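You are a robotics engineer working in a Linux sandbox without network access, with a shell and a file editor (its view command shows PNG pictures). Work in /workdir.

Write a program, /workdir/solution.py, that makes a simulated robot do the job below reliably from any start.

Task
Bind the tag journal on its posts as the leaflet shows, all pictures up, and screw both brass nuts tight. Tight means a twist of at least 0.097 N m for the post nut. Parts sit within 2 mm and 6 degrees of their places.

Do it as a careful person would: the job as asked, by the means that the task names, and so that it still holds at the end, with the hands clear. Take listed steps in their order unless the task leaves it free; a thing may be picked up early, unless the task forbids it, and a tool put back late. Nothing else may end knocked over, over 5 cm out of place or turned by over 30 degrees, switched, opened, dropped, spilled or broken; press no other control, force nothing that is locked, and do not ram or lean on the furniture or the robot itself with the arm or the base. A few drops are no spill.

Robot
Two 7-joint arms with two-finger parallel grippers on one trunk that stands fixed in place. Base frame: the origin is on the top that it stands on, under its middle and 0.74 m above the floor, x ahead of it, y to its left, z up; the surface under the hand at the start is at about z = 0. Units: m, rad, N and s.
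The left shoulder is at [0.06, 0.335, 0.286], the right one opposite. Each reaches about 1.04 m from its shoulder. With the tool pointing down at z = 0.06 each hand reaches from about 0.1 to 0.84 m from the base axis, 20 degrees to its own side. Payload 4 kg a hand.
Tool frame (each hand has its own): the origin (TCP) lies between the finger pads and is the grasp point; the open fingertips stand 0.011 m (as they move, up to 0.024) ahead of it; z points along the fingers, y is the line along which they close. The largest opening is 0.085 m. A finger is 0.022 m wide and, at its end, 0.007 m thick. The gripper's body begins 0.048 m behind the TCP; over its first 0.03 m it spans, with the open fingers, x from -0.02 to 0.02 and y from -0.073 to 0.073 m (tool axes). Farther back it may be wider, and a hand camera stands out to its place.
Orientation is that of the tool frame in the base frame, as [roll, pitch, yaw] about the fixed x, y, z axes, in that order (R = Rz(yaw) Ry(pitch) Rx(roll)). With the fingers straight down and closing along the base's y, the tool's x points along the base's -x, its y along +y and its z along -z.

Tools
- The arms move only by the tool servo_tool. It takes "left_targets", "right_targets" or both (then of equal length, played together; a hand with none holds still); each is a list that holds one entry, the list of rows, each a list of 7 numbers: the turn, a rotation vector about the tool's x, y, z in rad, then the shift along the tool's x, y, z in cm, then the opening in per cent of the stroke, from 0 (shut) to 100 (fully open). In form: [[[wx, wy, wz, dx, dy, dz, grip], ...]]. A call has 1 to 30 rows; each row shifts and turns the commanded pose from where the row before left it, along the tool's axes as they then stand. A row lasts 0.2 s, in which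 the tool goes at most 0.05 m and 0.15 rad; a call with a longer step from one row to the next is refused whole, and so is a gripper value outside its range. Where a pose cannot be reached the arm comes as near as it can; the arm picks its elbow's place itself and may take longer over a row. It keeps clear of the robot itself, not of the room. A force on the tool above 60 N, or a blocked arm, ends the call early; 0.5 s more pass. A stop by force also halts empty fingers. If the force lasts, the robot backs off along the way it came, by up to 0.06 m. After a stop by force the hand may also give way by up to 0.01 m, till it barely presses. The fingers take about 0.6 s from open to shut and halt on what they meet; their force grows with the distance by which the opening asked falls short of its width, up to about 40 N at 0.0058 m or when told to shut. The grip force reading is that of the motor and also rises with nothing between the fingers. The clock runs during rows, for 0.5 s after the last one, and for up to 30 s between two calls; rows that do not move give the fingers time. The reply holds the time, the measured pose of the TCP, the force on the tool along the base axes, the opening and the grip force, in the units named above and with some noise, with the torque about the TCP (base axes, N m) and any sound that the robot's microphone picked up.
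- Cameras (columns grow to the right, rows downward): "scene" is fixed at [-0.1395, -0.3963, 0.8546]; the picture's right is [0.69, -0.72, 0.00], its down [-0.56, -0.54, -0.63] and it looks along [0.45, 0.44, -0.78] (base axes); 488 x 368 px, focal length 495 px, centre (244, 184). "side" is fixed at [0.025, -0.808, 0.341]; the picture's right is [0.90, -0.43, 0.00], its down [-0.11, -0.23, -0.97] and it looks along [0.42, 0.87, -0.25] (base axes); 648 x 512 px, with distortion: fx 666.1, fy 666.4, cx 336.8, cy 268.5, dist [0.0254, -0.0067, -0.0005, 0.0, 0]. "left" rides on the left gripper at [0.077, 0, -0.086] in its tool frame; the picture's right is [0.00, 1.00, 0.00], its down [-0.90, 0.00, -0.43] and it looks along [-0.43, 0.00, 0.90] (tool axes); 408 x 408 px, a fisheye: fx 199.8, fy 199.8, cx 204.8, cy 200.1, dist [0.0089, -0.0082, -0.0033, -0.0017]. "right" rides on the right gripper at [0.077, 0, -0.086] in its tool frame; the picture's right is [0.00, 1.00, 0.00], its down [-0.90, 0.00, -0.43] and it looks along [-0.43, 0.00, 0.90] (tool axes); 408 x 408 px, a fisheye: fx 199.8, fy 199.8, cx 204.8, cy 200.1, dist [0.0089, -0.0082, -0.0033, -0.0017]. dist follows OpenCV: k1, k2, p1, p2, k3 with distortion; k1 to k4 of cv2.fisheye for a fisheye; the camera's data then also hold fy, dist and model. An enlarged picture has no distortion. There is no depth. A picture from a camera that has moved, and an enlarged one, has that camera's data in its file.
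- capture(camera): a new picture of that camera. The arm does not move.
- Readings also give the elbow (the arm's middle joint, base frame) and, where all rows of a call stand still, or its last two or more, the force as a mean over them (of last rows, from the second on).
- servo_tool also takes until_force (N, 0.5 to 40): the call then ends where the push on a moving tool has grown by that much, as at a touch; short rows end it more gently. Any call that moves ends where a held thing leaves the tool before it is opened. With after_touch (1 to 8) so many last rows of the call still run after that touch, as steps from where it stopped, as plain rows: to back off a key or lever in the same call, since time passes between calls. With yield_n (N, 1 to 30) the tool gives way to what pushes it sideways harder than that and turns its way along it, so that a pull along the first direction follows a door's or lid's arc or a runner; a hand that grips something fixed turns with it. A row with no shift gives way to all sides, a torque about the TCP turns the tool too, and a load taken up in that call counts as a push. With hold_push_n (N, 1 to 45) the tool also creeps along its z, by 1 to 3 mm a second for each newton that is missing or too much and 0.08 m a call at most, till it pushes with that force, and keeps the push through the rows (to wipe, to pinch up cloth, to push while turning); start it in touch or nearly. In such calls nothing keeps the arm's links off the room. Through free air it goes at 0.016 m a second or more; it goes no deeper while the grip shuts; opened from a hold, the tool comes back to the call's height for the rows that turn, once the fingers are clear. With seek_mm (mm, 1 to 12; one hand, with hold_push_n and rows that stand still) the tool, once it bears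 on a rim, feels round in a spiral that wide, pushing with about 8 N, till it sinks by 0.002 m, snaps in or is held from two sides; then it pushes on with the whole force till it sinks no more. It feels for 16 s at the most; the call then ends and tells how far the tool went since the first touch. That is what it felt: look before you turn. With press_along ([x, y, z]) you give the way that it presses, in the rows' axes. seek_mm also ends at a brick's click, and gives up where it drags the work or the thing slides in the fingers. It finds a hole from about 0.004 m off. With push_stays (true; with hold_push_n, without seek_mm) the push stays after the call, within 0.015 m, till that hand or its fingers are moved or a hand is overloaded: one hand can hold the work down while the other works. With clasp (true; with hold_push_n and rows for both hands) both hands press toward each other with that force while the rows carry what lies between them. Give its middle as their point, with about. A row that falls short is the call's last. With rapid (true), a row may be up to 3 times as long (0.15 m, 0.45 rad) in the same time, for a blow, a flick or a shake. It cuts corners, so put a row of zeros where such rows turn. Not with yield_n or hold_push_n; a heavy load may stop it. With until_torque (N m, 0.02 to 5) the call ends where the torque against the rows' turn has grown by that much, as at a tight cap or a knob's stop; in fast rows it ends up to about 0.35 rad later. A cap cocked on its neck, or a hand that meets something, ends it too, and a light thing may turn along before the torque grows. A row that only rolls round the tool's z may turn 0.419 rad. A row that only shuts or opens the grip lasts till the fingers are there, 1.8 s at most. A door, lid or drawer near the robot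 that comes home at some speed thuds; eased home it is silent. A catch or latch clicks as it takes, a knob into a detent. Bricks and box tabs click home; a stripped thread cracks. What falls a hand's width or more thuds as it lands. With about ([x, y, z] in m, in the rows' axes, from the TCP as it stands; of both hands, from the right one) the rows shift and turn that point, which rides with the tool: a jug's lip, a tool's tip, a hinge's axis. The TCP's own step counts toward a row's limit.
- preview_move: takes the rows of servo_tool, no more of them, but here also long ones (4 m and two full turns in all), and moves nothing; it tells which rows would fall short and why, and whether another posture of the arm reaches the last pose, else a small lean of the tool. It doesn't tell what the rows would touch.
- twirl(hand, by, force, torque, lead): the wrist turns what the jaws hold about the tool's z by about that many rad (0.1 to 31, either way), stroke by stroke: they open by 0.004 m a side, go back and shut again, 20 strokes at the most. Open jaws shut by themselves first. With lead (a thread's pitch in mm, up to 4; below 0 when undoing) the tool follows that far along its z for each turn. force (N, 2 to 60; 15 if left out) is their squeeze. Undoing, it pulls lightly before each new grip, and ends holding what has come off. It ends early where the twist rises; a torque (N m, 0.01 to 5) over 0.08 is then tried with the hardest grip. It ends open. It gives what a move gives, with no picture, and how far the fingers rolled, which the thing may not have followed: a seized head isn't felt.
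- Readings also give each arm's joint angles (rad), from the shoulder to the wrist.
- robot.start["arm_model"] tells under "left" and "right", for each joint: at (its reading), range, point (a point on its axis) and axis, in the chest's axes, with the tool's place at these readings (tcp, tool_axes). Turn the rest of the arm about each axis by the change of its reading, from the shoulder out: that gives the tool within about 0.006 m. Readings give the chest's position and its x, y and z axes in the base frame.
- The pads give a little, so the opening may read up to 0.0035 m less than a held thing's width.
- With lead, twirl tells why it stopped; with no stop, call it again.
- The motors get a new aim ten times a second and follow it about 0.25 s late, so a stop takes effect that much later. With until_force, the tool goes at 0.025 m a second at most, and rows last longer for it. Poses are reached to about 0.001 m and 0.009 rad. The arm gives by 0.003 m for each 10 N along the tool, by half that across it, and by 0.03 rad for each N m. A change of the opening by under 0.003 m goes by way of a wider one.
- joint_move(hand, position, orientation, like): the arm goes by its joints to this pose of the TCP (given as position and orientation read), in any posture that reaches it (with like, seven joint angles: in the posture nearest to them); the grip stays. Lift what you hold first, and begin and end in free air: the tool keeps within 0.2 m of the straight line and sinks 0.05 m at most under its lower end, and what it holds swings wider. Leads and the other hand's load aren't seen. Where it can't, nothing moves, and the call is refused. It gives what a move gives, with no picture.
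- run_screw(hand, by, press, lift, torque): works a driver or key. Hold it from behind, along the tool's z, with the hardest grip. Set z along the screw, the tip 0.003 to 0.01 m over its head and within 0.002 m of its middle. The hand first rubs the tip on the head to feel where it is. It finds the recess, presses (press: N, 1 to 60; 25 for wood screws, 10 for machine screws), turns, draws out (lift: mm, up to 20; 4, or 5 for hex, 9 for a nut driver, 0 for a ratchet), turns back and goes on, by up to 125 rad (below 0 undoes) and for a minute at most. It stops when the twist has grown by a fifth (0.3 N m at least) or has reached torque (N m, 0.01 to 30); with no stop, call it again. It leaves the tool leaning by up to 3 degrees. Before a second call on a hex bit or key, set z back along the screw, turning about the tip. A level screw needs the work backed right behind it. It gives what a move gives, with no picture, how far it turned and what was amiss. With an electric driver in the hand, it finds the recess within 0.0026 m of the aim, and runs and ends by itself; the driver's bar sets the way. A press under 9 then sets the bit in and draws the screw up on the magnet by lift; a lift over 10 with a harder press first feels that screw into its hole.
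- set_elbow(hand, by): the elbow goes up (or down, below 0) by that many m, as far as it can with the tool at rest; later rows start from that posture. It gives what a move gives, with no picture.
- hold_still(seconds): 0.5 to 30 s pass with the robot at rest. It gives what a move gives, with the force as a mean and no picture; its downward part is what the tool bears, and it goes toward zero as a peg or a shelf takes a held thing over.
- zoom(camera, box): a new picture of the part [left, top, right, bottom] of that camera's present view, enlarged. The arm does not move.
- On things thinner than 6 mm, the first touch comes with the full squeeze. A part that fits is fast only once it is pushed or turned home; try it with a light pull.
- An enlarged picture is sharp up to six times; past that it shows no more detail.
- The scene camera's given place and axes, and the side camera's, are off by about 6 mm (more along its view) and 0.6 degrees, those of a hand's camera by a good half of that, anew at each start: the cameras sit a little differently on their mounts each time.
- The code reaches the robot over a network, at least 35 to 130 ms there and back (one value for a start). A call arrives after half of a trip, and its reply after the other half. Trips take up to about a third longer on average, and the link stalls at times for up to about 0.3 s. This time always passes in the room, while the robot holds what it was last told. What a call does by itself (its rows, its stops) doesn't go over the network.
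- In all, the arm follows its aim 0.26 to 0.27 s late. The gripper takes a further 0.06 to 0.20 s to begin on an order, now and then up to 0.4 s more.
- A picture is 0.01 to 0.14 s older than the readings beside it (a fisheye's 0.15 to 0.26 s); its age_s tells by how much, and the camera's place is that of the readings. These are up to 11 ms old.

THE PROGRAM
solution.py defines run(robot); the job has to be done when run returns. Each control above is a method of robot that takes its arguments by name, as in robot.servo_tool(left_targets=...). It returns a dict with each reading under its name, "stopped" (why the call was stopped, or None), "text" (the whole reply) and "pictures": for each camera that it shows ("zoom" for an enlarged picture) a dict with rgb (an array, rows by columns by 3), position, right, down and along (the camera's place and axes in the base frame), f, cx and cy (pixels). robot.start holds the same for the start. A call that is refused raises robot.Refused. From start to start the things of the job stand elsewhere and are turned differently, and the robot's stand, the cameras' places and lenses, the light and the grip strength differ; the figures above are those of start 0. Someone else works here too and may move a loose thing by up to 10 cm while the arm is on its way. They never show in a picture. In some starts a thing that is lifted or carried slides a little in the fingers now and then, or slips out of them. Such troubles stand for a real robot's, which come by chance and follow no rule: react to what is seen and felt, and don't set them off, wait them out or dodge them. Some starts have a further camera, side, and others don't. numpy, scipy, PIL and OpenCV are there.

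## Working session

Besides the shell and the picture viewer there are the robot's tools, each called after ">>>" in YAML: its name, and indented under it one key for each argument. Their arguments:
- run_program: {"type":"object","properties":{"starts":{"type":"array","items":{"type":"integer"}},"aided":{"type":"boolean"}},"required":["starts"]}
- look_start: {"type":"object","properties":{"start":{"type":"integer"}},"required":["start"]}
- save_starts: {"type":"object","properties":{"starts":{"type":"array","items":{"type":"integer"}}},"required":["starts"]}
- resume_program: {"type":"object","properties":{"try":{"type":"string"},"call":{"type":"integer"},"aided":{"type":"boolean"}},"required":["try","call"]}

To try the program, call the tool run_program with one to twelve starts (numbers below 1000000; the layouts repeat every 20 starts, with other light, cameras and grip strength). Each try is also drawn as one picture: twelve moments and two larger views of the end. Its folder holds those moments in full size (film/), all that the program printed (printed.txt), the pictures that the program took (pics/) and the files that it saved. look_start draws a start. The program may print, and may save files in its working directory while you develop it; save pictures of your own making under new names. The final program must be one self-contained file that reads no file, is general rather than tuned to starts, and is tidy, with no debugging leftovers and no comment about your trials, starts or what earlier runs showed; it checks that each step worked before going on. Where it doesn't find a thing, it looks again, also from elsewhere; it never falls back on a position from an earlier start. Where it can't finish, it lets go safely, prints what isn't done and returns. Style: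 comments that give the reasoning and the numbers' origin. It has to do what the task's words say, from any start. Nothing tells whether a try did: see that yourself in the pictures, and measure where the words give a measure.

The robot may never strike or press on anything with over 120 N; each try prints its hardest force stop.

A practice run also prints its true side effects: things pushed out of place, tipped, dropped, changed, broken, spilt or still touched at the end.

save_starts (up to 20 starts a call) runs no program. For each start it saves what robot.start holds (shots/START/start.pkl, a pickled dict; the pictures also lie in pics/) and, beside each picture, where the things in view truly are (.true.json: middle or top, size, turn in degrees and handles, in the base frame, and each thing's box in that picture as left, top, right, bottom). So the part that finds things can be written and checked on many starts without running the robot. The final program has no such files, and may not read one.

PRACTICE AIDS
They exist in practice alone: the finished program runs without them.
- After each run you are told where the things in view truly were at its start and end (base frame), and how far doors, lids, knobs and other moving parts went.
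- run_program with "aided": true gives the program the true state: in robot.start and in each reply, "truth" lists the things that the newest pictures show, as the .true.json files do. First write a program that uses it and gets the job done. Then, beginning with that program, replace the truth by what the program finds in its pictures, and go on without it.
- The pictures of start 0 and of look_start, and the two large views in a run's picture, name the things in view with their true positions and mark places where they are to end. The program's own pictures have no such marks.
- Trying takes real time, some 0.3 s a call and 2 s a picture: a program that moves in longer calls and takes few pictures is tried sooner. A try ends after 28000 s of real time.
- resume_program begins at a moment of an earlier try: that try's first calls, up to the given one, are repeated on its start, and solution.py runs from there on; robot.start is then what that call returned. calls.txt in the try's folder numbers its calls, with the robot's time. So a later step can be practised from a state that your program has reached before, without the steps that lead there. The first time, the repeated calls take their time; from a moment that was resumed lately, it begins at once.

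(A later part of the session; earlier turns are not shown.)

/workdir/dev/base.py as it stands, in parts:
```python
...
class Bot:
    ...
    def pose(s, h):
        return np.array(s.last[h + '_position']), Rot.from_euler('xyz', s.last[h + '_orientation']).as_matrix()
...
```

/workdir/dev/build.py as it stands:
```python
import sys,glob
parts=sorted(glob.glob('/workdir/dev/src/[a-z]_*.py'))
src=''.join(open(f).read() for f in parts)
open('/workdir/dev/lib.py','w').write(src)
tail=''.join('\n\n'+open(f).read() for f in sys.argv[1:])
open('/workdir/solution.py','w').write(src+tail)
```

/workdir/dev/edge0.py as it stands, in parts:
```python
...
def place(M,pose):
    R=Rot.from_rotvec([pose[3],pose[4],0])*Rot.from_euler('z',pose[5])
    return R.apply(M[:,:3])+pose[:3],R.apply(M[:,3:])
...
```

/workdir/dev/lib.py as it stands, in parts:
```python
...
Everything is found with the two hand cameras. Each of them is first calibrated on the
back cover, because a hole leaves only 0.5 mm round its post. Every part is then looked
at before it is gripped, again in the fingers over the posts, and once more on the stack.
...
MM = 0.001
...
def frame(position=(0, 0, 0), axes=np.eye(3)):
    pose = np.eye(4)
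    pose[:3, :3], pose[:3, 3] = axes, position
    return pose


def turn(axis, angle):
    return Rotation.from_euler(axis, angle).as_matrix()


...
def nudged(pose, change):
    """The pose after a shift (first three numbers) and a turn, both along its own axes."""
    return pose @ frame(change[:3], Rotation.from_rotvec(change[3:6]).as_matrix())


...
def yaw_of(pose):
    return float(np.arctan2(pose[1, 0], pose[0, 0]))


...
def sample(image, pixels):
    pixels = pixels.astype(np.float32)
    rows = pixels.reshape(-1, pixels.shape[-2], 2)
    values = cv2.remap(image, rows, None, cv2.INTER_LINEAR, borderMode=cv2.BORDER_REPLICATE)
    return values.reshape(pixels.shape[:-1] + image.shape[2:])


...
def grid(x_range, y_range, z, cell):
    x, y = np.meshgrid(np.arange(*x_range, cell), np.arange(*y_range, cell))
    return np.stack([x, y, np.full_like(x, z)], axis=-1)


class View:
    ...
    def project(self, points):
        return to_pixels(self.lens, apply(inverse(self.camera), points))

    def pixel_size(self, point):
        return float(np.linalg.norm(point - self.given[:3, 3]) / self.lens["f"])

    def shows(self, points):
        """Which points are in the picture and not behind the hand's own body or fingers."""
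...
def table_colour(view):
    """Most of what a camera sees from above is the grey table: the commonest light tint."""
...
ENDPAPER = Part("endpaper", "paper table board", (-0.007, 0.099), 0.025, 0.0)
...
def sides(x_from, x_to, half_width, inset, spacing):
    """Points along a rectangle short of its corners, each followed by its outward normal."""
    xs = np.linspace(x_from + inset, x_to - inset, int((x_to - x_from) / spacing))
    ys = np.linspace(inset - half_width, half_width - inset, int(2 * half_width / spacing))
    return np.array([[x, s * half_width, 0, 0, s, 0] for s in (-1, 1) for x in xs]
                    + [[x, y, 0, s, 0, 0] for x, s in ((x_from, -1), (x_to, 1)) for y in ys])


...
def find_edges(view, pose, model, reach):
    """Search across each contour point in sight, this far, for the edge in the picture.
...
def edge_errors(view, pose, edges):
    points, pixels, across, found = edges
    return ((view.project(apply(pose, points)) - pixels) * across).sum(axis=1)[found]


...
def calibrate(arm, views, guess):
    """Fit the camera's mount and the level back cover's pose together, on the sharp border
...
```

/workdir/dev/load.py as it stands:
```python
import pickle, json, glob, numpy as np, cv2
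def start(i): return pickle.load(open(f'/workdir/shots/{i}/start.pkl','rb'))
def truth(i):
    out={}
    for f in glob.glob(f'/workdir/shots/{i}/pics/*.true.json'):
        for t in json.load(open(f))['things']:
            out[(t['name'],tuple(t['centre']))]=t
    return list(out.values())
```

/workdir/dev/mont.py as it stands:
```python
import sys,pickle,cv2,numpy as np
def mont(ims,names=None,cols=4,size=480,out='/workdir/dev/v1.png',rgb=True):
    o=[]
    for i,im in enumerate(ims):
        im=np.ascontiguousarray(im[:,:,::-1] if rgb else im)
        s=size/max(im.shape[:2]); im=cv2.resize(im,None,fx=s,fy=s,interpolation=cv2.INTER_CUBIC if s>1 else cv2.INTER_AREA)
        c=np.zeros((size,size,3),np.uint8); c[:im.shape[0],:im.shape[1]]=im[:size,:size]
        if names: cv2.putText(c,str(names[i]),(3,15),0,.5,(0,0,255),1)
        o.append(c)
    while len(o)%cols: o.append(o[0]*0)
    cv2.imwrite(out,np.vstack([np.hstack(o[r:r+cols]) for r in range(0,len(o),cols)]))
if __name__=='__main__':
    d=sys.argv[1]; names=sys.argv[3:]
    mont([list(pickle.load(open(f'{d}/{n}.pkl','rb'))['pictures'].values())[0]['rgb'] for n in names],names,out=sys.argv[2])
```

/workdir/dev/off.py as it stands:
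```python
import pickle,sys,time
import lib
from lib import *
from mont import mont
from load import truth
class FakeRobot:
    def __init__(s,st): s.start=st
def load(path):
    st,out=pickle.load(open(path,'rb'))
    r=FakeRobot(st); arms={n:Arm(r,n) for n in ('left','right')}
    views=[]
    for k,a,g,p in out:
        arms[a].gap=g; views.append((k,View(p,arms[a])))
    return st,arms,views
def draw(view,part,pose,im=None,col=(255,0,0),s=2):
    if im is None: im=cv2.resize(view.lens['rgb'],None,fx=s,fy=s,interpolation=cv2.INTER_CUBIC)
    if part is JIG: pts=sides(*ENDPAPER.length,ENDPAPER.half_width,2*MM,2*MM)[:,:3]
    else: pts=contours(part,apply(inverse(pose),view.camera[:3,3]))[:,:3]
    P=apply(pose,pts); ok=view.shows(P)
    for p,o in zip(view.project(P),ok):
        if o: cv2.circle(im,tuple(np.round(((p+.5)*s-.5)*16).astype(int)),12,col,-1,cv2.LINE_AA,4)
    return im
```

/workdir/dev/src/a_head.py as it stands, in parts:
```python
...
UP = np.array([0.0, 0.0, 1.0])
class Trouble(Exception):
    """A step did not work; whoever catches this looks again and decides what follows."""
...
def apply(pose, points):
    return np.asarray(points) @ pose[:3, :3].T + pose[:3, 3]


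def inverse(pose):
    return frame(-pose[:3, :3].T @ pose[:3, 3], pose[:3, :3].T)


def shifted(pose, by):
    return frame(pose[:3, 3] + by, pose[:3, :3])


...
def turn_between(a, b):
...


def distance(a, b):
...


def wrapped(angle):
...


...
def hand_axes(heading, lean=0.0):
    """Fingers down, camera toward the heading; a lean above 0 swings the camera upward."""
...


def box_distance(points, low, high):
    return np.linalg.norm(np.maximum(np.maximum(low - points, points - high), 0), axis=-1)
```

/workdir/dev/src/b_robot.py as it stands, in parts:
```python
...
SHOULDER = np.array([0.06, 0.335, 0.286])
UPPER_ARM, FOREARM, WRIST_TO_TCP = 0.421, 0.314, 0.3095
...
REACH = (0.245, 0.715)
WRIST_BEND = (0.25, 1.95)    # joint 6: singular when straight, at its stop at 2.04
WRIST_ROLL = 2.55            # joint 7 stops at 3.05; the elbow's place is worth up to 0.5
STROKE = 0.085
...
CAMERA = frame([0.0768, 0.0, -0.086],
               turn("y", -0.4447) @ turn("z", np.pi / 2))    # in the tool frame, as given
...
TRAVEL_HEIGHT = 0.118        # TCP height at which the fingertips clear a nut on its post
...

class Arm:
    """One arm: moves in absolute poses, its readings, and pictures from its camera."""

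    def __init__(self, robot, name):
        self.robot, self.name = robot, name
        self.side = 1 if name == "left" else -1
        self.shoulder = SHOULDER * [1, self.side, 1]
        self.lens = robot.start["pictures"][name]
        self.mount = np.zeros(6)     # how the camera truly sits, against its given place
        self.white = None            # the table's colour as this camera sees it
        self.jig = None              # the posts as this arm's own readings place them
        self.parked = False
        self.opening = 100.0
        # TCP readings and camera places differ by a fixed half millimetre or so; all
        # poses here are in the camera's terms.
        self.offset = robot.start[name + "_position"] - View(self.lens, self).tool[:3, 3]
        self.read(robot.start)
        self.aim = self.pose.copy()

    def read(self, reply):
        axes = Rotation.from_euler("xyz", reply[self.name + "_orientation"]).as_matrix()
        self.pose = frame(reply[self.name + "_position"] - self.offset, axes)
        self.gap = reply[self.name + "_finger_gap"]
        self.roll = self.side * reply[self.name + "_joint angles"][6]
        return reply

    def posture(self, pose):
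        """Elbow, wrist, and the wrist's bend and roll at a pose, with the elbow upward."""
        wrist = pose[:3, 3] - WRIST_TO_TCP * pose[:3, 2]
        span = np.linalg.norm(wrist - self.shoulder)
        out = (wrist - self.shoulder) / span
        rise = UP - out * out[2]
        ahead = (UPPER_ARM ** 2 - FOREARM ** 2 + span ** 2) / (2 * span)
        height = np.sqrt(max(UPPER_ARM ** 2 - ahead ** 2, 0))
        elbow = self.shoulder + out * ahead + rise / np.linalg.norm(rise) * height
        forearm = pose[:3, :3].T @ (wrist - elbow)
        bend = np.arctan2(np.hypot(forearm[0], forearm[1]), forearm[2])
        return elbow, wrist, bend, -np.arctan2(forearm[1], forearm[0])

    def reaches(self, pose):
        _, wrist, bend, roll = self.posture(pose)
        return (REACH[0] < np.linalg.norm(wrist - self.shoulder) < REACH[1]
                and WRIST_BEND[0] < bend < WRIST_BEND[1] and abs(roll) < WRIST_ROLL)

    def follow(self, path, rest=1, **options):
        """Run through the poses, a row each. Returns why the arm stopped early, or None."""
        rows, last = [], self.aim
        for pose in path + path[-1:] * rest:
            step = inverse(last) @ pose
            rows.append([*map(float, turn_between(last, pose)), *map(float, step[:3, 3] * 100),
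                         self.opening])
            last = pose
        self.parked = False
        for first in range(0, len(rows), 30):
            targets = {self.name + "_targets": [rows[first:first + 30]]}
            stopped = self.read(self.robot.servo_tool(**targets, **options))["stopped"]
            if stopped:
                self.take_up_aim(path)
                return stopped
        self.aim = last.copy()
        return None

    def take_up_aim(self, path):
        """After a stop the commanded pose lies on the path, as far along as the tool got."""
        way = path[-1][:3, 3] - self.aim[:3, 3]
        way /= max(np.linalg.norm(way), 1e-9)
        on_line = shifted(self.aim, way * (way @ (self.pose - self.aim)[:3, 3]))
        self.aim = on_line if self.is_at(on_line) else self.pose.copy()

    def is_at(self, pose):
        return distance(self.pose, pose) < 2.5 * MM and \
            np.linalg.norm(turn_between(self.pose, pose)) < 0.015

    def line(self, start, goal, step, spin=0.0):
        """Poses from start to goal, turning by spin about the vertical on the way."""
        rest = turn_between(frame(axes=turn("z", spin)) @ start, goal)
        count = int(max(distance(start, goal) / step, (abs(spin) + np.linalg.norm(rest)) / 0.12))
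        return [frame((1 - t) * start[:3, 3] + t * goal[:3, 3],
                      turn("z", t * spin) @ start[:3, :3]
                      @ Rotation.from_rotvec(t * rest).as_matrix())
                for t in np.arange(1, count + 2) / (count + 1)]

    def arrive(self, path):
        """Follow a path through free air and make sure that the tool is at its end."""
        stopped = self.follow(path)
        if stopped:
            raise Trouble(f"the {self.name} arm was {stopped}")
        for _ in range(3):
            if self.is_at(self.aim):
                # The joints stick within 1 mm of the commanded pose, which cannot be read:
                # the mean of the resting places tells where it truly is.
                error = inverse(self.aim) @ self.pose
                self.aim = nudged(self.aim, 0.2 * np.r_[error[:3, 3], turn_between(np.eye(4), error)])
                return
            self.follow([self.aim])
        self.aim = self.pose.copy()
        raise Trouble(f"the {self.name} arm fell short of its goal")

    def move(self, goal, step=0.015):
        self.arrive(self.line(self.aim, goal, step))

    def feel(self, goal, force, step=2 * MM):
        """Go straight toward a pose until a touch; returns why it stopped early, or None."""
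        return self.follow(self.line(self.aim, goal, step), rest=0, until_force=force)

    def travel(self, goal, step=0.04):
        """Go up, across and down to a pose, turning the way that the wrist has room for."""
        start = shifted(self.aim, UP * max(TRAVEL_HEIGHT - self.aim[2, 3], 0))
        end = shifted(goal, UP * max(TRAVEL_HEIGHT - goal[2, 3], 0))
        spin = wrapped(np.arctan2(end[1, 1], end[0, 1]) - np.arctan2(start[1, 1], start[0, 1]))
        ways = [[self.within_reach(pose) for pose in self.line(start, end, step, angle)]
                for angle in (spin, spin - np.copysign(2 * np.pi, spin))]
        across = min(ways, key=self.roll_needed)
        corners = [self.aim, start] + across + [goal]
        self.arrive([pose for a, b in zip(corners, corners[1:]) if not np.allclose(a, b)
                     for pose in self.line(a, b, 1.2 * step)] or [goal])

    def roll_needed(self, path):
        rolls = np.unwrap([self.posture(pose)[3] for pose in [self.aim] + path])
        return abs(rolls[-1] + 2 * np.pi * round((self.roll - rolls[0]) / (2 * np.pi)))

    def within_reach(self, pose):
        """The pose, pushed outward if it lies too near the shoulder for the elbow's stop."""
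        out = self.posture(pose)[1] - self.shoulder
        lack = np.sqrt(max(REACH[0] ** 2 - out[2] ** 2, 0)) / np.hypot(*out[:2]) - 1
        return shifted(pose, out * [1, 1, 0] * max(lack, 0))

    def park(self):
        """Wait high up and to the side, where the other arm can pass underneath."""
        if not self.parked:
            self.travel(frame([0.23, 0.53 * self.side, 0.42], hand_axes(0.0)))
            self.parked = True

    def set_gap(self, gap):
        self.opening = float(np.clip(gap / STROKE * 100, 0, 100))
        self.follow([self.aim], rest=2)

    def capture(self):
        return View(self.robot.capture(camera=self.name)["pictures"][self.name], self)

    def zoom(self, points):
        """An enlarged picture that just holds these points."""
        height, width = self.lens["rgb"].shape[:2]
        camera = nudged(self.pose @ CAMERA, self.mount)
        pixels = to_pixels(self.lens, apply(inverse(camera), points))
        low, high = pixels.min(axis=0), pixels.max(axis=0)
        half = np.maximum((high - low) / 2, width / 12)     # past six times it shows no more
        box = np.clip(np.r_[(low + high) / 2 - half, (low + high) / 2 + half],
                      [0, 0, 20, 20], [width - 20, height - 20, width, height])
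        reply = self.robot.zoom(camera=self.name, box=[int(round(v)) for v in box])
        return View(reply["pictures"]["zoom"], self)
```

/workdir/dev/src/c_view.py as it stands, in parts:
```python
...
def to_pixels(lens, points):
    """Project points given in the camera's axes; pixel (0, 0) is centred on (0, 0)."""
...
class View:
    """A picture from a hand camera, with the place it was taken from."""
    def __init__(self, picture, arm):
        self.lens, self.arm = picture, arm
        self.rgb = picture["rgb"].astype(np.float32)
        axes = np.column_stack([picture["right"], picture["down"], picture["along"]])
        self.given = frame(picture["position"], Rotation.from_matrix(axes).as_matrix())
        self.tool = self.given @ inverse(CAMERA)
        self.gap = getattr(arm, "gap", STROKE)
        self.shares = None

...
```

```bash
cd /workdir/dev; cat > o7.py <<'EOF'
from off import *
border=sides(*ENDPAPER.length,ENDPAPER.half_width,2*MM,2*MM); model=np.column_stack([border,np.zeros(len(border))])
n=14
st,arms,views=load(f'/workdir/runs/011_start{n}/data.pkl')
J=[t for t in truth(n) if t['name']=='back cover'][0]['centre']
for k,v in views:
    if k=='survey': v.arm.white=table_colour(v)
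a=arms['right']
for kind in ('cal0','cal'):
    a.mount=np.zeros(6)
    vs=[v for k,v in views if k==kind]
    guess=frame([J[0],J[1]+.046,.029],turn('z',-np.pi/2))
    q=calibrate(a,vs,guess); print(kind,q,(a.mount*1e3).round(1),((a.jig[:3,3]-guess[:3,3])*1e3).round(2),np.degrees(yaw_of(a.jig)))
    for v in vs:
        e=find_edges(v,a.jig,model,1.5*MM); 
        r=least_squares(lambda c:edge_errors(v,nudged(a.jig,c[:6]),e)+c[6]*0,np.zeros(7),loss='cauchy',f_scale=.4,x_scale=MM)
        er=edge_errors(v,a.jig,e)
        print('   ',v.lens.get('age_s'),'px',round(v.pixel_size(a.jig[:3,3])*1e3,2),'res mean %.2f sd %.2f'%(np.median(er),1.48*np.median(abs(er-np.median(er)))),'own pose',(r.x[:6]*1e3).round(2),'sd',np.median(abs(r.fun)).round(2), 'f',v.lens['f'])
EOF
python3 o7.py
```

```text
cal0 0.9027777777777778 [ 1.1 -3.1 -4.4  0.   1.6 17.1] [0.96 0.68 0.29] -91.0098624796926
    0.228 px 0.44 res mean -0.44 sd 0.15 own pose [ -0.15   0.03   0.27 -13.72  -8.74   2.63] sd 0.06 f 446.7
    0.217 px 0.53 res mean -0.40 sd 0.22 own pose [-2.500e-01  1.000e-02  1.290e+00  1.114e+01 -3.990e+00 -9.000e-01] sd 0.12 f 372.5
    0.226 px 0.33 res mean -0.38 sd 0.67 own pose [-0.3  -0.38  0.7  10.4   1.36  2.14] sd 0.08 f 521.3
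    0.237 px 0.38 res mean -0.48 sd 0.31 own pose [-0.1   0.1   0.92  3.29  1.69  0.3 ] sd 0.07 f 492.5
    0.229 px 0.56 res mean -0.37 sd 0.28 own pose [  0.39   0.09   0.11 -12.07  -9.83   4.52] sd 0.05 f 367.1
    0.219 px 0.54 res mean -0.31 sd 0.05 own pose [ -0.08   0.06   0.55 -13.04  -5.98   0.42] sd 0.09 f 367.1
cal 0.9743589743589743 [ 1.1 -2.6 -4.6  1.3  4.5  1.4] [0.1  0.7  0.51] -90.08032077051172
    0.225 px 0.44 res mean -0.45 sd 0.12 own pose [ -0.17   0.1    0.49 -12.48  -4.51   1.77] sd 0.06 f 446.7
    0.225 px 0.53 res mean -0.48 sd 0.26 own pose [-0.08  0.03  1.22 13.39 -3.83 -1.21] sd 0.12 f 372.5
    0.21 px 0.33 res mean -0.38 sd 0.14 own pose [-0.33 -0.02  0.95  2.02  2.66 -0.02] sd 0.07 f 521.3
    0.231 px 0.38 res mean -0.35 sd 0.09 own pose [-0.12  0.04  0.91  0.42  3.29 -0.39] sd 0.06 f 492.5
    0.213 px 0.56 res mean -0.30 sd 0.22 own pose [ 0.39  0.26  0.54 -7.9  -3.96  2.28] sd 0.05 f 367.1
    0.237 px 0.54 res mean -0.26 sd 0.09 own pose [-0.1   0.02  0.44 -9.42 -6.36  0.12] sd 0.09 f 367.1
```

```bash
cd /workdir/dev; python3 mont.py /workdir/runs/004_start0 v1.png n0 n1 p0 p1 s0 s1 l0 c0
```

```text
(no output)
```

View /workdir/dev/v1.png

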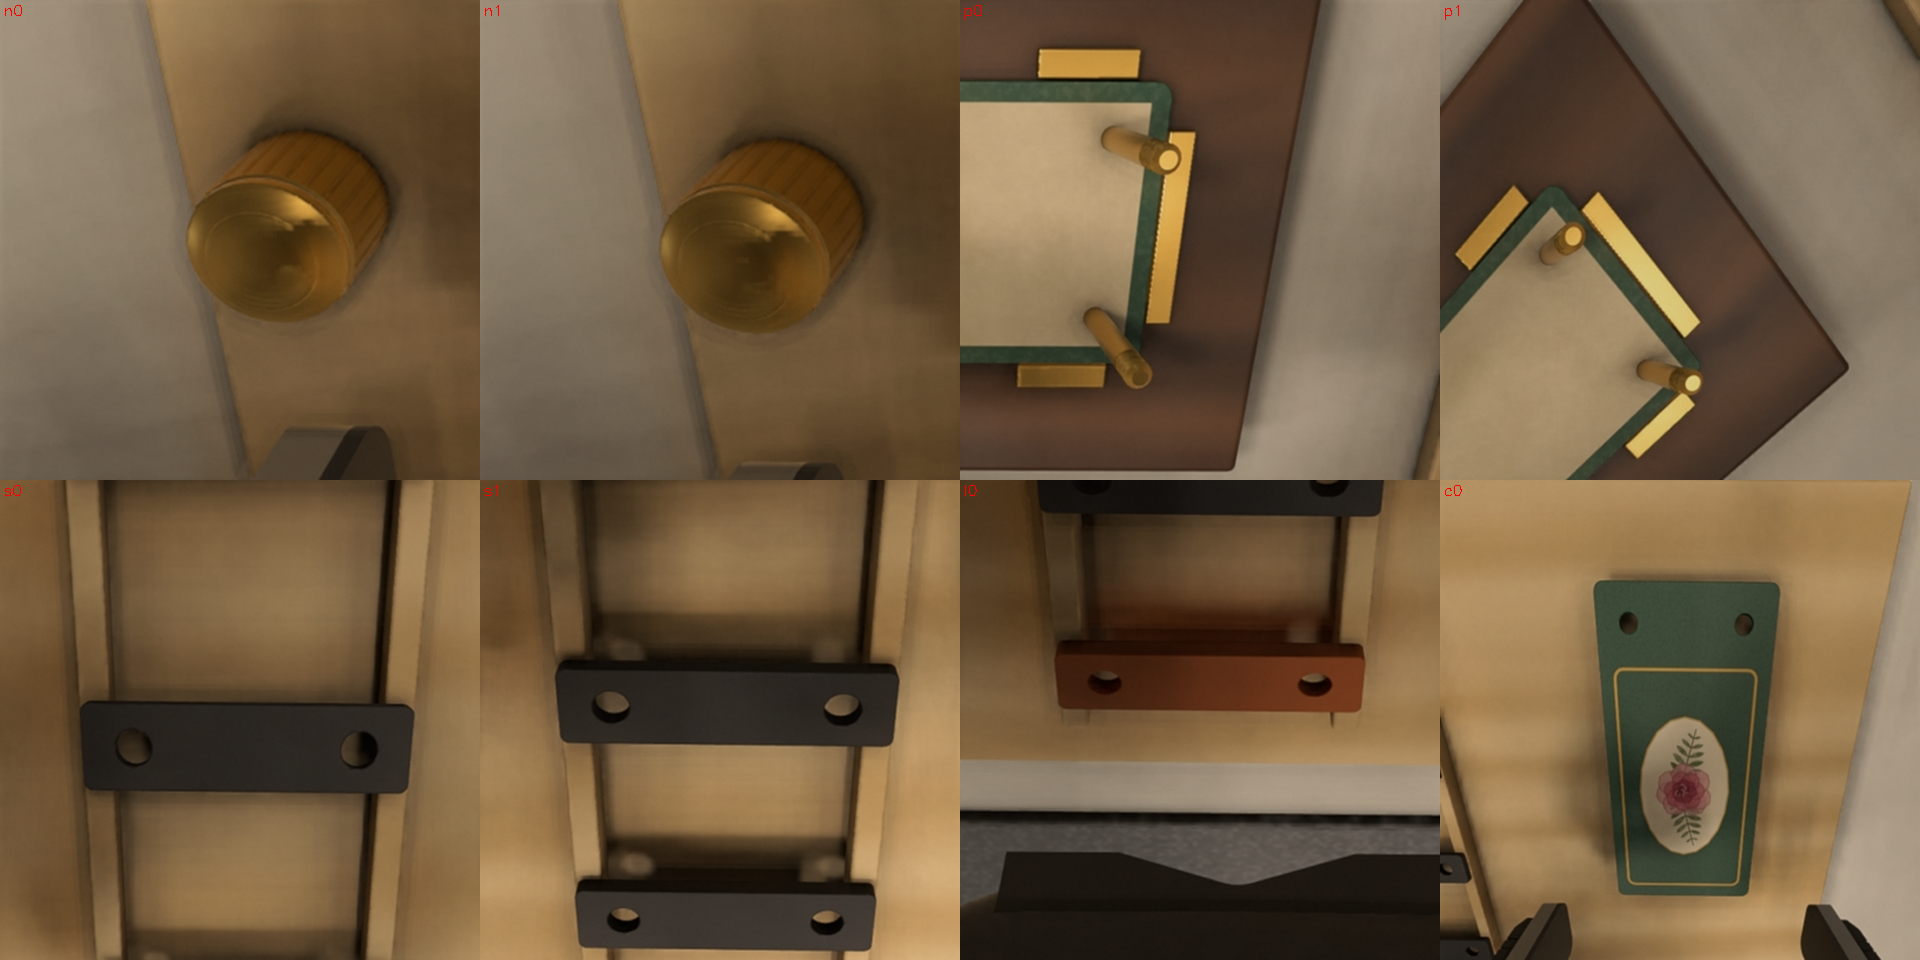

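```bash
cd /workdir/dev; python3 - <<'EOF'
s=open('src/b_robot.py').read()
a=s.index('class Arm:')
s=s[:a]+'''class Arm:
    """One arm: moves in absolute poses, its readings, and pictures from its camera."""

    def __init__(self, robot, name):
        self.robot, self.name = robot, name
        self.side = 1 if name == "left" else -1
        self.shoulder = SHOULDER * [1, self.side, 1]
        self.lens = robot.start["pictures"][name]
        self.mount = np.zeros(6)     # how the camera truly sits, against its given place
        self.jig = None              # the posts as this arm's own readings place them
        self.lane = (0.2, 0.38)      # the range of x that is free for going sideways
        self.parked = False
        self.opening = 100.0
        self.gap = STROKE
        first = View(self.lens, self)
        self.white = table_colour(first)
        # TCP readings and camera places differ by a fixed half millimetre or so; all
        # poses here are in the camera's terms.
        self.offset = robot.start[name + "_position"] - first.tool[:3, 3]
        self.read(robot.start)
        self.aim = self.pose.copy()  # the commanded pose, from which the next row starts

    def read(self, reply):
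        axes = Rotation.from_euler("xyz", reply[self.name + "_orientation"]).as_matrix()
        self.pose = frame(reply[self.name + "_position"] - self.offset, axes)
        self.gap = reply[self.name + "_finger_gap"]
        self.joints = reply[self.name + "_joint angles"]
        self.force = np.array(reply.get(self.name + "_mean force", reply[self.name + "_force"]))
        return reply

    def posture(self, pose):
        """The wrist's place, bend and roll at a pose, with the elbow upward."""
        wrist = pose[:3, 3] - WRIST_TO_TCP * pose[:3, 2]
        span = np.linalg.norm(wrist - self.shoulder)
        out = (wrist - self.shoulder) / span
        rise = UP - out * out[2]
        ahead = (UPPER_ARM ** 2 - FOREARM ** 2 + span ** 2) / (2 * span)
        height = np.sqrt(max(UPPER_ARM ** 2 - ahead ** 2, 0))
        elbow = self.shoulder + out * ahead + rise / np.linalg.norm(rise) * height
        forearm = pose[:3, :3].T @ (wrist - elbow)
        bend = np.arctan2(np.hypot(forearm[0], forearm[1]), forearm[2])
        return wrist, bend, -np.arctan2(forearm[1], forearm[0])

    def reaches(self, pose):
        wrist, bend, roll = self.posture(pose)
        return (REACH[0] < np.linalg.norm(wrist - self.shoulder) < REACH[1]
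                and WRIST_BEND[0] < bend < WRIST_BEND[1] and abs(roll) < WRIST_ROLL)

    def within_reach(self, pose):
        """The pose, pushed outward if it lies too near the shoulder for the elbow's stop."""
        out = self.posture(pose)[0] - self.shoulder
        lack = np.sqrt(max(REACH[0] ** 2 - out[2] ** 2, 0)) / np.hypot(*out[:2]) - 1
        return shifted(pose, out * [1, 1, 0] * max(lack, 0))

    def follow(self, path, **options):
        """Run through the poses, a row each. Returns why the arm stopped early, or None."""
        rows = [[*map(float, turn_between(a, b)), *map(float, (inverse(a) @ b)[:3, 3] * 100),
                 self.opening] for a, b in zip([self.aim] + path, path)]
        self.parked = False
        for first in range(0, len(rows), 30):
            targets = {self.name + "_targets": [rows[first:first + 30]]}
            stopped = self.read(self.robot.servo_tool(**targets, **options))["stopped"]
            if stopped:
                self.take_up_aim(path[-1])
                return stopped
        self.aim = path[-1].copy()
        return None

    def take_up_aim(self, goal):
        """After a stop the commanded pose lies on the way, as far along as the tool got."""
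        way = (goal - self.aim)[:3, 3] / max(distance(goal, self.aim), 1e-9)
        on_line = shifted(self.aim, way * (way @ (self.pose - self.aim)[:3, 3]))
        self.aim = on_line if self.is_at(on_line, 3 * MM) else self.pose.copy()

    def is_at(self, pose, tolerance):
        return (distance(self.pose, pose) < tolerance
                and np.linalg.norm(turn_between(self.pose, pose)) < 0.02)

    def arrive(self, path, tolerance):
        """Follow a path through free air, rest, and correct what is left over. The rest
        also lets a picture, which is 0.2 s old, agree with the camera's place."""
        goal = path[-1]
        for _ in range(3):
            stopped = self.follow(path + [goal] * 3)
            if stopped:
                raise Trouble(f"the {self.name} arm stopped: {stopped}")
            if self.is_at(goal, tolerance):
                return
            # The commanded pose cannot be read; it is best taken to be where the tool rests.
            self.aim = frame(self.pose[:3, 3], goal[:3, :3]) if self.is_at(goal, 1) else self.pose
            path = line(self.aim, goal, 0.01)
        if not self.is_at(goal, 3 * MM):
            raise Trouble(f"the {self.name} arm fell short of its goal")

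    def move(self, goal, step=0.015, tolerance=2 * MM):
        self.arrive(line(self.aim, goal, step), tolerance)

    def feel(self, goal, force, step=2 * MM):
        """Go straight toward a pose until a touch; returns why it stopped early, or None."""
        count = int(distance(self.aim, goal) / step) + 1
        return self.follow([between(self.aim, goal, (k + 1) / count) for k in range(count)],
                           until_force=force)

    def travel(self, goal, tolerance=2 * MM):
        """Go up, into the free lane, along it, out and down to a pose, turning in the lane
        the way that the wrist has room for."""
        def above(pose):
            return shifted(pose, UP * max(TRAVEL_HEIGHT - pose[2, 3], 0))

        def in_lane(pose):
            return shifted(above(pose), [np.clip(pose[0, 3], *self.lane) - pose[0, 3], 0, 0])

        spin = wrapped(np.arctan2(goal[1, 1], goal[0, 1])
                       - np.arctan2(self.aim[1, 1], self.aim[0, 1]))
        ways = [[self.within_reach(pose) for pose in line(in_lane(self.aim), in_lane(goal), 0.04, angle)]
                for angle in (spin, spin - np.copysign(2 * np.pi, spin))]
        along = min(ways, key=self.roll_needed)
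        if distance(self.aim, shifted(goal, UP * (self.aim - goal)[2, 3])) < 0.03 and abs(spin) < 0.3:
            along = []      # nearly straight above or below: no need for the lane
        stops = [self.aim, above(self.aim)] + along + [above(goal), goal]
        path = []
        for a, b in zip(stops, stops[1:]):
            if distance(a, b) > 0.1 * MM or np.linalg.norm(turn_between(a, b)) > 0.001:
                short = distance(a, b) < 0.045 and np.linalg.norm(turn_between(a, b)) < 0.14
                path += [b] if short and any(b is pose for pose in along[1:]) else line(a, b, 0.03)
        self.arrive(path + [goal], tolerance)

    def roll_needed(self, path):
        rolls = np.unwrap([self.posture(pose)[2] for pose in [self.aim] + path])
        turns = round((self.side * self.joints[6] - rolls[0]) / (2 * np.pi))
        return abs(rolls[-1] + 2 * np.pi * turns)

    def park(self):
        """Wait high up and to the side. There, well above everything, a move by the joints
        also brings the elbow back on top, from which it strays as the arm works."""
        if self.parked:
            return
        goal = frame([0.38, 0.48 * self.side, 0.34], hand_axes(0.0))
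        self.travel(goal)
        if abs(self.joints[2]) > 0.4 or self.joints[1] < 0:
            self.read(self.robot.joint_move(
                hand=self.name, position=list(map(float, goal[:3, 3] + self.offset)),
                orientation=[np.pi, 0.0, 0.0], like=[-0.43, 0.15, 0.0, 1.5, 0.0, 1.5, 0.43]))
            self.aim = goal
        self.parked = True

    def set_gap(self, gap):
        self.opening = float(np.clip(gap / STROKE * 100, 0, 100))
        self.follow([self.aim] * 3)

    def holds(self, width):
        """The pads give, so the opening reads up to 3.5 mm less than a held thing's width."""
        return width - 4.5 * MM < self.gap < width + 1.5 * MM

    def zoom(self, points):
        """An enlarged picture that just holds these points."""
        height, width = self.lens["rgb"].shape[:2]
        camera = nudged(self.pose @ CAMERA, self.mount)
        pixels = to_pixels(self.lens, apply(inverse(camera), points))
        low, high = pixels.min(axis=0), pixels.max(axis=0)
        half = np.maximum((high - low) / 2, width / 12)     # past six times it shows no more
        box = np.clip(np.r_[(low + high) / 2 - half, (low + high) / 2 + half],
                      [0, 0, 20, 20], [width - 20, height - 20, width, height])
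        reply = self.robot.zoom(camera=self.name, box=[int(round(v)) for v in box])
        return View(reply["pictures"]["zoom"], self)


'''
open('src/b_robot.py','w').write(s)
s=open('src/a_head.py').read()
s=s.replace('''def box_distance''','''def between(start, goal, share, spin=0.0):
    """The pose that share of the way from start to goal, turning by spin about the vertical."""
    rest = turn_between(frame(axes=turn("z", spin)) @ start, goal)
    return frame((1 - share) * start[:3, 3] + share * goal[:3, 3],
                 turn("z", share * spin) @ start[:3, :3]
                 @ Rotation.from_rotvec(share * rest).as_matrix())


def line(start, goal, step, spin=0.0):
    """Poses from start to goal, at most step and 0.13 rad apart. They begin and end slowly:
    after a sudden stop the arm rests up to 3 mm off, after a gentle one under 1 mm."""
    angle = abs(spin) + np.linalg.norm(turn_between(frame(axes=turn("z", spin)) @ start, goal))
    count = int(np.pi / 2 * max(distance(start, goal) / step, angle / 0.13)) + 3
    return [between(start, goal, (1 - np.cos(np.pi * (k + 1) / count)) / 2, spin)
            for k in range(count)]


def box_distance''')
open('src/a_head.py','w').write(s)
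s=open('src/c_view.py').read()
s=s.replace('self.gap = getattr(arm, "gap", STROKE)','self.gap = arm.gap')
open('src/c_view.py','w').write(s)
EOF
cat > t_survey.py <<'EOF'
import pickle
def run(robot):
    arms = [Arm(robot, n) for n in ('left', 'right')]
    out = []
    for arm in arms:
        arm.move(frame([0.36, arm.aim[1, 3], 0.36], arm.aim[:3, :3]), 0.04)
    for arm in sorted(arms, key=lambda a: -abs(a.aim[1, 3])):
        arm.park(); print(arm.name, arm.joints, (arm.pose - arm.aim)[:3, 3] * 1e3)
    for arm, ys in zip(arms, ((0.52, 0.30), (0.1, -0.16, -0.42))):
        for y in ys:
            arm.travel(frame([0.38, y, 0.25], hand_axes(0.0))); print(arm.name, arm.joints, (arm.pose - arm.aim)[:3, 3] * 1e3)
            for xs in ((0.06, 0.34), (0.32, 0.60)):
                out.append(('tile', arm.name, arm.gap, arm.zoom(np.array([[x, y + dy, 0.01] for x in xs for dy in (-0.15, 0, 0.15)])).lens))
        arm.park(); print(arm.name, arm.joints, (arm.pose - arm.aim)[:3, 3] * 1e3)
    pickle.dump((robot.start, out), open('data.pkl', 'wb'))
EOF
python3 build.py t_survey.py; python3 -c "
from load import *
for i in range(20):
    s=start(i); T=truth(i); j=[t for t in T if t['name']=='back cover'][0]['centre']; l=[t for t in T if t['name']=='leaflet'][0]
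    print(i,j[:2],'leaflet',l['centre'][:2],l.get('turn'),[(t['centre'],t.get('turn')) for t in T if t['name']=='post nut'])
print(T[0].keys())
"
```

```text
0 [0.295, -0.005] leaflet [0.599, 0.039] None [([0.104, -0.124, 0.007], None), ([0.211, -0.244, 0.015], None)]
1 [0.245, 0.095] leaflet [0.535, 0.108] None [([0.139, -0.038, 0.007], None), ([0.391, -0.269, 0.015], None)]
2 [0.245, 0.045] leaflet [0.559, 0.024] None [([0.553, -0.282, 0.007], None), ([0.332, -0.237, 0.015], None)]
3 [0.245, 0.195] leaflet [0.553, 0.305] None [([0.412, 0.251, 0.007], None), ([0.327, -0.227, 0.01], None)]
4 [0.295, -0.005] leaflet [0.601, 0.077] None [([0.199, -0.359, 0.015], None), ([0.38, -0.114, 0.007], None)]
5 [0.295, 0.095] leaflet [0.596, 0.163] None [([0.192, -0.258, 0.007], None), ([0.359, -0.247, 0.015], None)]
6 [0.295, 0.095] leaflet [0.601, 0.113] None [([0.202, 0.12, 0.007], None), ([0.213, -0.284, 0.015], None)]
7 [0.245, 0.095] leaflet [0.554, 0.126] None [([0.136, 0.036, 0.007], None), ([0.389, -0.035, 0.015], None)]
8 [0.295, -0.005] leaflet [0.594, 0.054] None [([0.49, -0.392, 0.007], None), ([0.318, -0.469, 0.01], None)]
9 [0.245, -0.005] leaflet [0.537, -0.077] None [([0.406, 0.011, 0.007], None), ([0.396, -0.297, 0.015], None)]
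10 [0.245, 0.045] leaflet [0.548, 0.003] None [([0.123, -0.222, 0.007], None), ([0.204, -0.065, 0.007], None)]
11 [0.245, 0.145] leaflet [0.547, 0.132] None [([0.437, -0.122, 0.007], None), ([0.507, -0.208, 0.007], None)]
12 [0.295, 0.045] leaflet [0.596, 0.01] None [([0.452, -0.004, 0.007], None), ([0.458, -0.102, 0.015], None)]
13 [0.295, 0.095] leaflet [0.595, 0.078] None [([0.388, 0.03, 0.007], None), ([0.205, -0.248, 0.015], None)]
14 [0.295, 0.195] leaflet [0.592, 0.174] None [([0.215, -0.131, 0.015], None), ([0.17, -0.184, 0.007], None)]
15 [0.295, 0.095] leaflet [0.592, 0.02] None [([0.157, -0.345, 0.01], None), ([0.449, -0.041, 0.015], None)]Traceback (most recent call last):
  File "<string>", line 4, in <module>
    s=start(i); T=truth(i); j=[t for t in T if t['name']=='back cover'][0]['centre']; l=[t for t in T if t['name']=='leaflet'][0]
                                                                                        ~~~~~~~~~~~~~~~~~~~~~~~~~~~~~~~~~~~~~~^^^
IndexError: list index out of range
```

>>> run_program:
  starts: [6,38,48,15]
  aided: true

```text
start 6: the program ran to its end; ended at 64 s after 25 calls; force stops 0; side effects: none; picture: runs/012_start6/film.png
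truly, at the start (base frame, m): page block middle [0.266, 0.291, 0.019], turned -89.0 degrees; spacer strip middle [0.271, -0.073, 0.018], turned -91.0 degrees; page block middle [0.389, 0.436, 0.019], turned -89.0 degrees; spacer strip middle [0.271, -0.119, 0.018], turned -91.0 degrees; page block middle [0.265, 0.435, 0.019], turned -89.0 degrees; spacer strip middle [0.27, -0.165, 0.018], turned -91.0 degrees; page block middle [0.39, 0.292, 0.019], turned -89.0 degrees; spacer strip middle [0.27, -0.211, 0.018], turned -91.0 degrees; front cover middle [0.393, -0.122, 0.018], turned -91.0 degrees; leather strip middle [0.269, -0.257, 0.018], turned -91.0 degrees; post nut middle [0.202, 0.12, 0.007], turned 62.0 degrees; post nut middle [0.213, -0.284, 0.015], turned -179.0 degrees; leaflet middle [0.601, 0.113, 0.133], turned -91.0 degrees; page board middle [0.327, 0.364, 0.008], turned -89.0 degrees; spacer board middle [0.33, -0.166, 0.008], turned -91.0 degrees; back cover middle [0.295, 0.095, 0.048], turned -90.0 degrees
truly, at the end (base frame, m): page block middle [0.266, 0.291, 0.019], turned -89.0 degrees; spacer strip middle [0.271, -0.073, 0.018], turned -91.0 degrees; page block middle [0.389, 0.436, 0.019], turned -89.0 degrees; spacer strip middle [0.271, -0.119, 0.018], turned -91.0 degrees; page block middle [0.265, 0.435, 0.019], turned -89.0 degrees; spacer strip middle [0.27, -0.165, 0.018], turned -91.0 degrees; page block middle [0.39, 0.292, 0.019], turned -89.0 degrees; spacer strip middle [0.27, -0.211, 0.018], turned -91.0 degrees; front cover middle [0.393, -0.122, 0.018], turned -91.0 degrees; leather strip middle [0.269, -0.257, 0.018], turned -91.0 degrees; post nut middle [0.202, 0.12, 0.007], turned 62.0 degrees; post nut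 middle [0.213, -0.284, 0.015], turned -179.0 degrees; page board middle [0.327, 0.364, 0.008], turned -89.0 degrees
left [-0.393, 0.101, 0.059, 1.644, -0.005, 1.395, 0.454] [ 0.11774298  0.44844471 -0.09469406]
right [-0.489, 0.106, -0.049, 1.642, 0.005, 1.393, 0.438] [-0.20515584 -0.66366263 -0.41520017]
left [-0.461, 0.211, 0.099, 1.817, -0.023, 1.114, 0.569] [-0.08225702  0.24844471 -1.29469406]
left [-0.042, 0.105, -0.143, 1.951, 0.019, 1.087, -0.108] [ 0.01774298  0.04844471 -1.69469406]
left [-0.354, 0.099, 0.103, 1.646, -0.01, 1.395, 0.461] [-0.38225702  0.64844471 -0.39469406]
right [0.677, 0.63, -0.471, 1.23, 0.278, 1.342, -1.134] [-0.30515584  0.53633737 -0.51520017]
right [0.087, 0.225, -0.478, 1.829, 0.113, 1.114, -0.606] [-0.10515584 -1.16366263  0.18479983]
right [-0.438, 0.133, -0.18, 1.922, 0.026, 1.091, 0.246] [-0.80515584  0.83633737 -0.81520017]
right [-0.536, 0.106, -0.103, 1.648, 0.01, 1.389, 0.431] [-1.60515584  0.43633737 -1.01520017]

start 38: the program ran to its end; ended at 61 s after 25 calls; force stops 0; side effects: none; picture: runs/012_start38/film.png
truly, at the start (base frame, m): page block middle [0.268, 0.277, 0.019], turned -90.0 degrees; spacer strip middle [0.27, -0.068, 0.018], turned -90.0 degrees; page block middle [0.392, 0.421, 0.019], turned -90.0 degrees; spacer strip middle [0.27, -0.114, 0.018], turned -90.0 degrees; page block middle [0.268, 0.421, 0.019], turned -90.0 degrees; spacer strip middle [0.27, -0.16, 0.018], turned -90.0 degrees; page block middle [0.392, 0.277, 0.019], turned -90.0 degrees; spacer strip middle [0.27, -0.206, 0.018], turned -90.0 degrees; front cover middle [0.392, -0.115, 0.018], turned -90.0 degrees; leather strip middle [0.27, -0.252, 0.018], turned -90.0 degrees; post nut middle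 [0.305, -0.015, 0.007], turned -59.0 degrees; post nut middle [0.143, -0.062, 0.007], turned -48.0 degrees; leaflet middle [0.605, -0.012, 0.133], turned -87.0 degrees; spacer board middle [0.33, -0.16, 0.008], turned -90.0 degrees; page board middle [0.33, 0.35, 0.008], turned -90.0 degrees; back cover middle [0.295, 0.095, 0.048], turned -90.0 degrees
truly, at the end (base frame, m): page block middle [0.268, 0.277, 0.019], turned -90.0 degrees; spacer strip middle [0.27, -0.068, 0.018], turned -90.0 degrees; page block middle [0.392, 0.421, 0.019], turned -90.0 degrees; spacer strip middle [0.27, -0.114, 0.018], turned -90.0 degrees; page block middle [0.268, 0.421, 0.019], turned -90.0 degrees; spacer strip middle [0.27, -0.16, 0.018], turned -90.0 degrees; page block middle [0.392, 0.277, 0.019], turned -90.0 degrees; spacer strip middle [0.27, -0.206, 0.018], turned -90.0 degrees; front cover middle [0.392, -0.115, 0.018], turned -90.0 degrees; leather strip middle [0.27, -0.252, 0.018], turned -90.0 degrees; post nut middle [0.305, -0.015, 0.007], turned -59.0 degrees; post nut middle [0.143, -0.062, 0.007], turned -48.0 degrees; page board middle [0.33, 0.35, 0.008], turned -90.0 degrees
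left [-0.471, 0.105, -0.033, 1.641, 0.005, 1.398, 0.436] [-0.3130545  -0.45294625 -0.12215074]
right [-0.543, 0.11, -0.113, 1.637, 0.01, 1.398, 0.431] [-0.47059992  0.02370982  0.42635299]
left [-0.532, 0.211, 0.007, 1.808, 0.0, 1.124, 0.539] [ 0.0869455  -0.45294625  0.57784926]
left [-0.113, 0.11, -0.225, 1.943, 0.028, 1.094, -0.122] [-0.1130545   0.24705375 -0.42215074]
left [-0.424, 0.101, 0.021, 1.644, 0.0, 1.398, 0.447] [-0.9130545   0.34705375 -0.32215074]
right [0.642, 0.644, -0.538, 1.222, 0.318, 1.356, -1.154] [ 0.92940008 -0.27629018  0.62635299]
right [0.019, 0.241, -0.569, 1.819, 0.14, 1.122, -0.634] [0.12940008 0.42370982 0.42635299]
right [-0.527, 0.14, -0.279, 1.911, 0.042, 1.098, 0.234] [-1.07059992 -0.07629018  0.12635299]
right [-0.621, 0.113, -0.202, 1.635, 0.021, 1.4, 0.419] [-0.97059992  0.72370982  0.42635299]

start 48: the program ran to its end; ended at 59 s after 25 calls; force stops 0; side effects: none; picture: runs/012_start48/film.png
truly, at the start (base frame, m): page block middle [0.266, 0.175, 0.019], turned -89.0 degrees; spacer strip middle [0.27, -0.168, 0.018], turned -90.0 degrees; page block middle [0.389, 0.32, 0.019], turned -89.0 degrees; spacer strip middle [0.27, -0.214, 0.018], turned -90.0 degrees; page block middle [0.265, 0.319, 0.019], turned -89.0 degrees; spacer strip middle [0.27, -0.26, 0.018], turned -90.0 degrees; page block middle [0.39, 0.176, 0.019], turned -89.0 degrees; spacer strip middle [0.27, -0.306, 0.018], turned -90.0 degrees; front cover middle [0.392, -0.215, 0.018], turned -90.0 degrees; leather strip middle [0.27, -0.352, 0.018], turned -90.0 degrees; post nut middle [0.49, -0.392, 0.007], turned 138.0 degrees; post nut middle [0.318, -0.469, 0.01], turned -34.0 degrees; spacer board middle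 [0.33, -0.26, 0.008], turned -90.0 degrees; back cover middle [0.295, -0.005, 0.048], turned -90.0 degrees; leaflet middle [0.594, 0.054, 0.133], turned -89.0 degrees; binding jig middle [0.295, -0.005, 0.014], turned -90.0 degrees
truly, at the end (base frame, m): page block middle [0.266, 0.175, 0.019], turned -89.0 degrees; spacer strip middle [0.27, -0.168, 0.018], turned -90.0 degrees; page block middle [0.389, 0.32, 0.019], turned -89.0 degrees; spacer strip middle [0.27, -0.214, 0.018], turned -90.0 degrees; page block middle [0.265, 0.319, 0.019], turned -89.0 degrees; spacer strip middle [0.27, -0.26, 0.018], turned -90.0 degrees; page block middle [0.39, 0.176, 0.019], turned -89.0 degrees; spacer strip middle [0.27, -0.306, 0.018], turned -90.0 degrees; front cover middle [0.392, -0.215, 0.018], turned -90.0 degrees; leather strip middle [0.27, -0.352, 0.018], turned -90.0 degrees; post nut middle [0.49, -0.392, 0.007], turned 138.0 degrees; post nut middle [0.318, -0.469, 0.01], turned -34.0 degrees; spacer board middle [0.33, -0.26, 0.008], turned -90.0 degrees; page board middle [0.327, 0.248, 0.008], turned -89.0 degrees
right [-0.463, 0.11, -0.021, 1.639, 0.0, 1.398, 0.443] [ 0.12561191 -0.01021614 -0.16630194]
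left [-0.202, 0.101, 0.272, 1.648, -0.03, 1.4, 0.482] [-0.28223598 -0.70264063 -0.37336799]
left [-0.291, 0.215, 0.307, 1.817, -0.073, 1.124, 0.625] [-0.58223598 -0.20264063 -0.27336799]
left [0.134, 0.098, 0.051, 1.953, -0.007, 1.094, -0.08] [-1.08223598 -0.30264063 -0.27336799]
left [-0.188, 0.101, 0.29, 1.648, -0.03, 1.4, 0.482] [-0.48223598 -0.10264063 -0.07336799]
right [0.703, 0.621, -0.415, 1.227, 0.239, 1.339, -1.101] [0.02561191 0.28978386 0.33369806]
right [0.168, 0.22, -0.375, 1.831, 0.084, 1.11, -0.572] [ 0.32561191 -0.41021614 -1.76630194]
right [-0.344, 0.129, -0.08, 1.918, 0.014, 1.094, 0.26] [ 0.22561191  0.98978386 -0.06630194]
right [-0.442, 0.105, -0.003, 1.648, 0.003, 1.391, 0.44] [-0.37438809  0.88978386 -1.06630194]

start 15: the program ran to its end; ended at 63 s after 26 calls; force stops 0; side effects: none; picture: runs/012_start15/film.png
truly, at the start (base frame, m): page block middle [0.274, 0.265, 0.019], turned -88.0 degrees; spacer strip middle [0.27, -0.068, 0.018], turned -90.0 degrees; page block middle [0.392, 0.414, 0.019], turned -88.0 degrees; spacer strip middle [0.27, -0.114, 0.018], turned -90.0 degrees; page block middle [0.269, 0.409, 0.019], turned -88.0 degrees; spacer strip middle [0.27, -0.16, 0.018], turned -90.0 degrees; page block middle [0.398, 0.27, 0.019], turned -88.0 degrees; spacer strip middle [0.27, -0.206, 0.018], turned -90.0 degrees; front cover middle [0.392, -0.115, 0.018], turned -90.0 degrees; leather strip middle [0.27, -0.252, 0.018], turned -90.0 degrees; post nut middle [0.157, -0.345, 0.01], turned 176.0 degrees; post nut middle [0.449, -0.041, 0.015], turned -85.0 degrees; leaflet middle [0.592, 0.02, 0.133], turned -92.0 degrees; back cover middle [0.295, 0.095, 0.048], turned -90.0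 degrees; spacer board middle [0.33, -0.16, 0.008], turned -90.0 degrees; binding jig middle [0.295, 0.095, 0.014], turned -90.0 degrees
truly, at the end (base frame, m): page block middle [0.274, 0.265, 0.019], turned -88.0 degrees; spacer strip middle [0.27, -0.068, 0.018], turned -90.0 degrees; page block middle [0.392, 0.414, 0.019], turned -88.0 degrees; spacer strip middle [0.27, -0.114, 0.018], turned -90.0 degrees; page block middle [0.269, 0.409, 0.019], turned -88.0 degrees; spacer strip middle [0.27, -0.16, 0.018], turned -90.0 degrees; page block middle [0.398, 0.27, 0.019], turned -88.0 degrees; spacer strip middle [0.27, -0.206, 0.018], turned -90.0 degrees; front cover middle [0.392, -0.115, 0.018], turned -90.0 degrees; leather strip middle [0.27, -0.252, 0.018], turned -90.0 degrees; post nut middle [0.157, -0.345, 0.01], turned 176.0 degrees; post nut middle [0.449, -0.041, 0.015], turned -85.0 degrees; page board middle [0.333, 0.34, 0.008], turned -88.0 degrees
left [-0.464, 0.103, -0.023, 1.642, 0.0, 1.393, 0.443] [ 0.04840958 -0.23022428 -0.1775126 ]
right [-0.485, 0.101, -0.044, 1.649, 0.003, 1.389, 0.438] [-0.3936864  -0.44422308 -0.50492985]
left [-0.529, 0.213, 0.019, 1.808, -0.007, 1.119, 0.552] [-0.25159042  0.86977572  0.5224874 ]
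left [-0.11, 0.106, -0.216, 1.944, 0.026, 1.089, -0.115] [-0.05159042  0.46977572 -0.3775126 ]
left [-0.419, 0.103, 0.03, 1.641, -0.005, 1.395, 0.449] [ 0.54840958 -0.03022428  0.2224874 ]
right [0.66, 0.635, -0.511, 1.23, 0.305, 1.349, -1.154] [-0.0936864  -0.04422308  0.49507015]
right [0.058, 0.23, -0.524, 1.826, 0.131, 1.117, -0.628] [0.8063136  0.45577692 0.79507015]
right [-0.553, 0.138, -0.311, 1.918, 0.047, 1.091, 0.223] [ 0.1063136   0.15577692 -0.10492985]
right [-0.648, 0.112, -0.232, 1.644, 0.024, 1.388, 0.41] [ 0.5063136   0.75577692 -1.00492985]
```

```bash
cd /workdir/dev; cat > o8.py <<'EOF'
from off import *
from load import start
import json,glob
def top(views,places):
    out=np.zeros(places.shape[:2]+(3,),np.float32); best=np.full(places.shape[:2],9.)
    for v in views:
        cost=np.where(v.shows(places),np.linalg.norm(places-v.given[:3,3],axis=-1),9)
        take=cost<best; best[take]=cost[take]
        out[take]=sample(v.rgb,v.project(places))[take]
    return out
ims=[]
for n in (38,48,6,15):
    st,arms,views=load(f'/workdir/runs/012_start{n}/data.pkl')
    t=time.time(); m=top([v for k,v in views],grid((0.06,0.60),(-.58,.68),.017,.0013)); print(time.time()-t)
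    ims.append(m.transpose(1,0,2)[::-1,::-1].astype(np.uint8))
cv2.imwrite('v1.png',np.vstack([np.hstack(ims[:2]),np.hstack(ims[2:])])[:,:,::-1])
print([t for t in truth(0) if t['name'] in('leaflet','post nut')])
EOF
python3 o8.py
```

```text
2.4410037994384766
2.4269134998321533
2.422414541244507
2.411857843399048
[{'name': 'post nut', 'centre': [0.104, -0.124, 0.007], 'size': [0.015, 0.015, 0.014], 'yaw': -103.0, 'tilt': 0, 'foot_top_z': [0.0, 0.014], 'box': [68, 1, 86, 17]}, {'name': 'post nut', 'centre': [0.211, -0.244, 0.015], 'size': [0.015, 0.015, 0.014], 'yaw': 148.0, 'tilt': 0, 'foot_top_z': [0.008, 0.022], 'box': [23, 61, 36, 76]}, {'name': 'leaflet', 'centre': [0.599, 0.039, 0.133], 'size': [0.42, 0.193, 0.265], 'yaw': -91.0, 'tilt': 0, 'foot_top_z': [0.0, 0.265], 'box': [8, 189, 300, 366]}]
```

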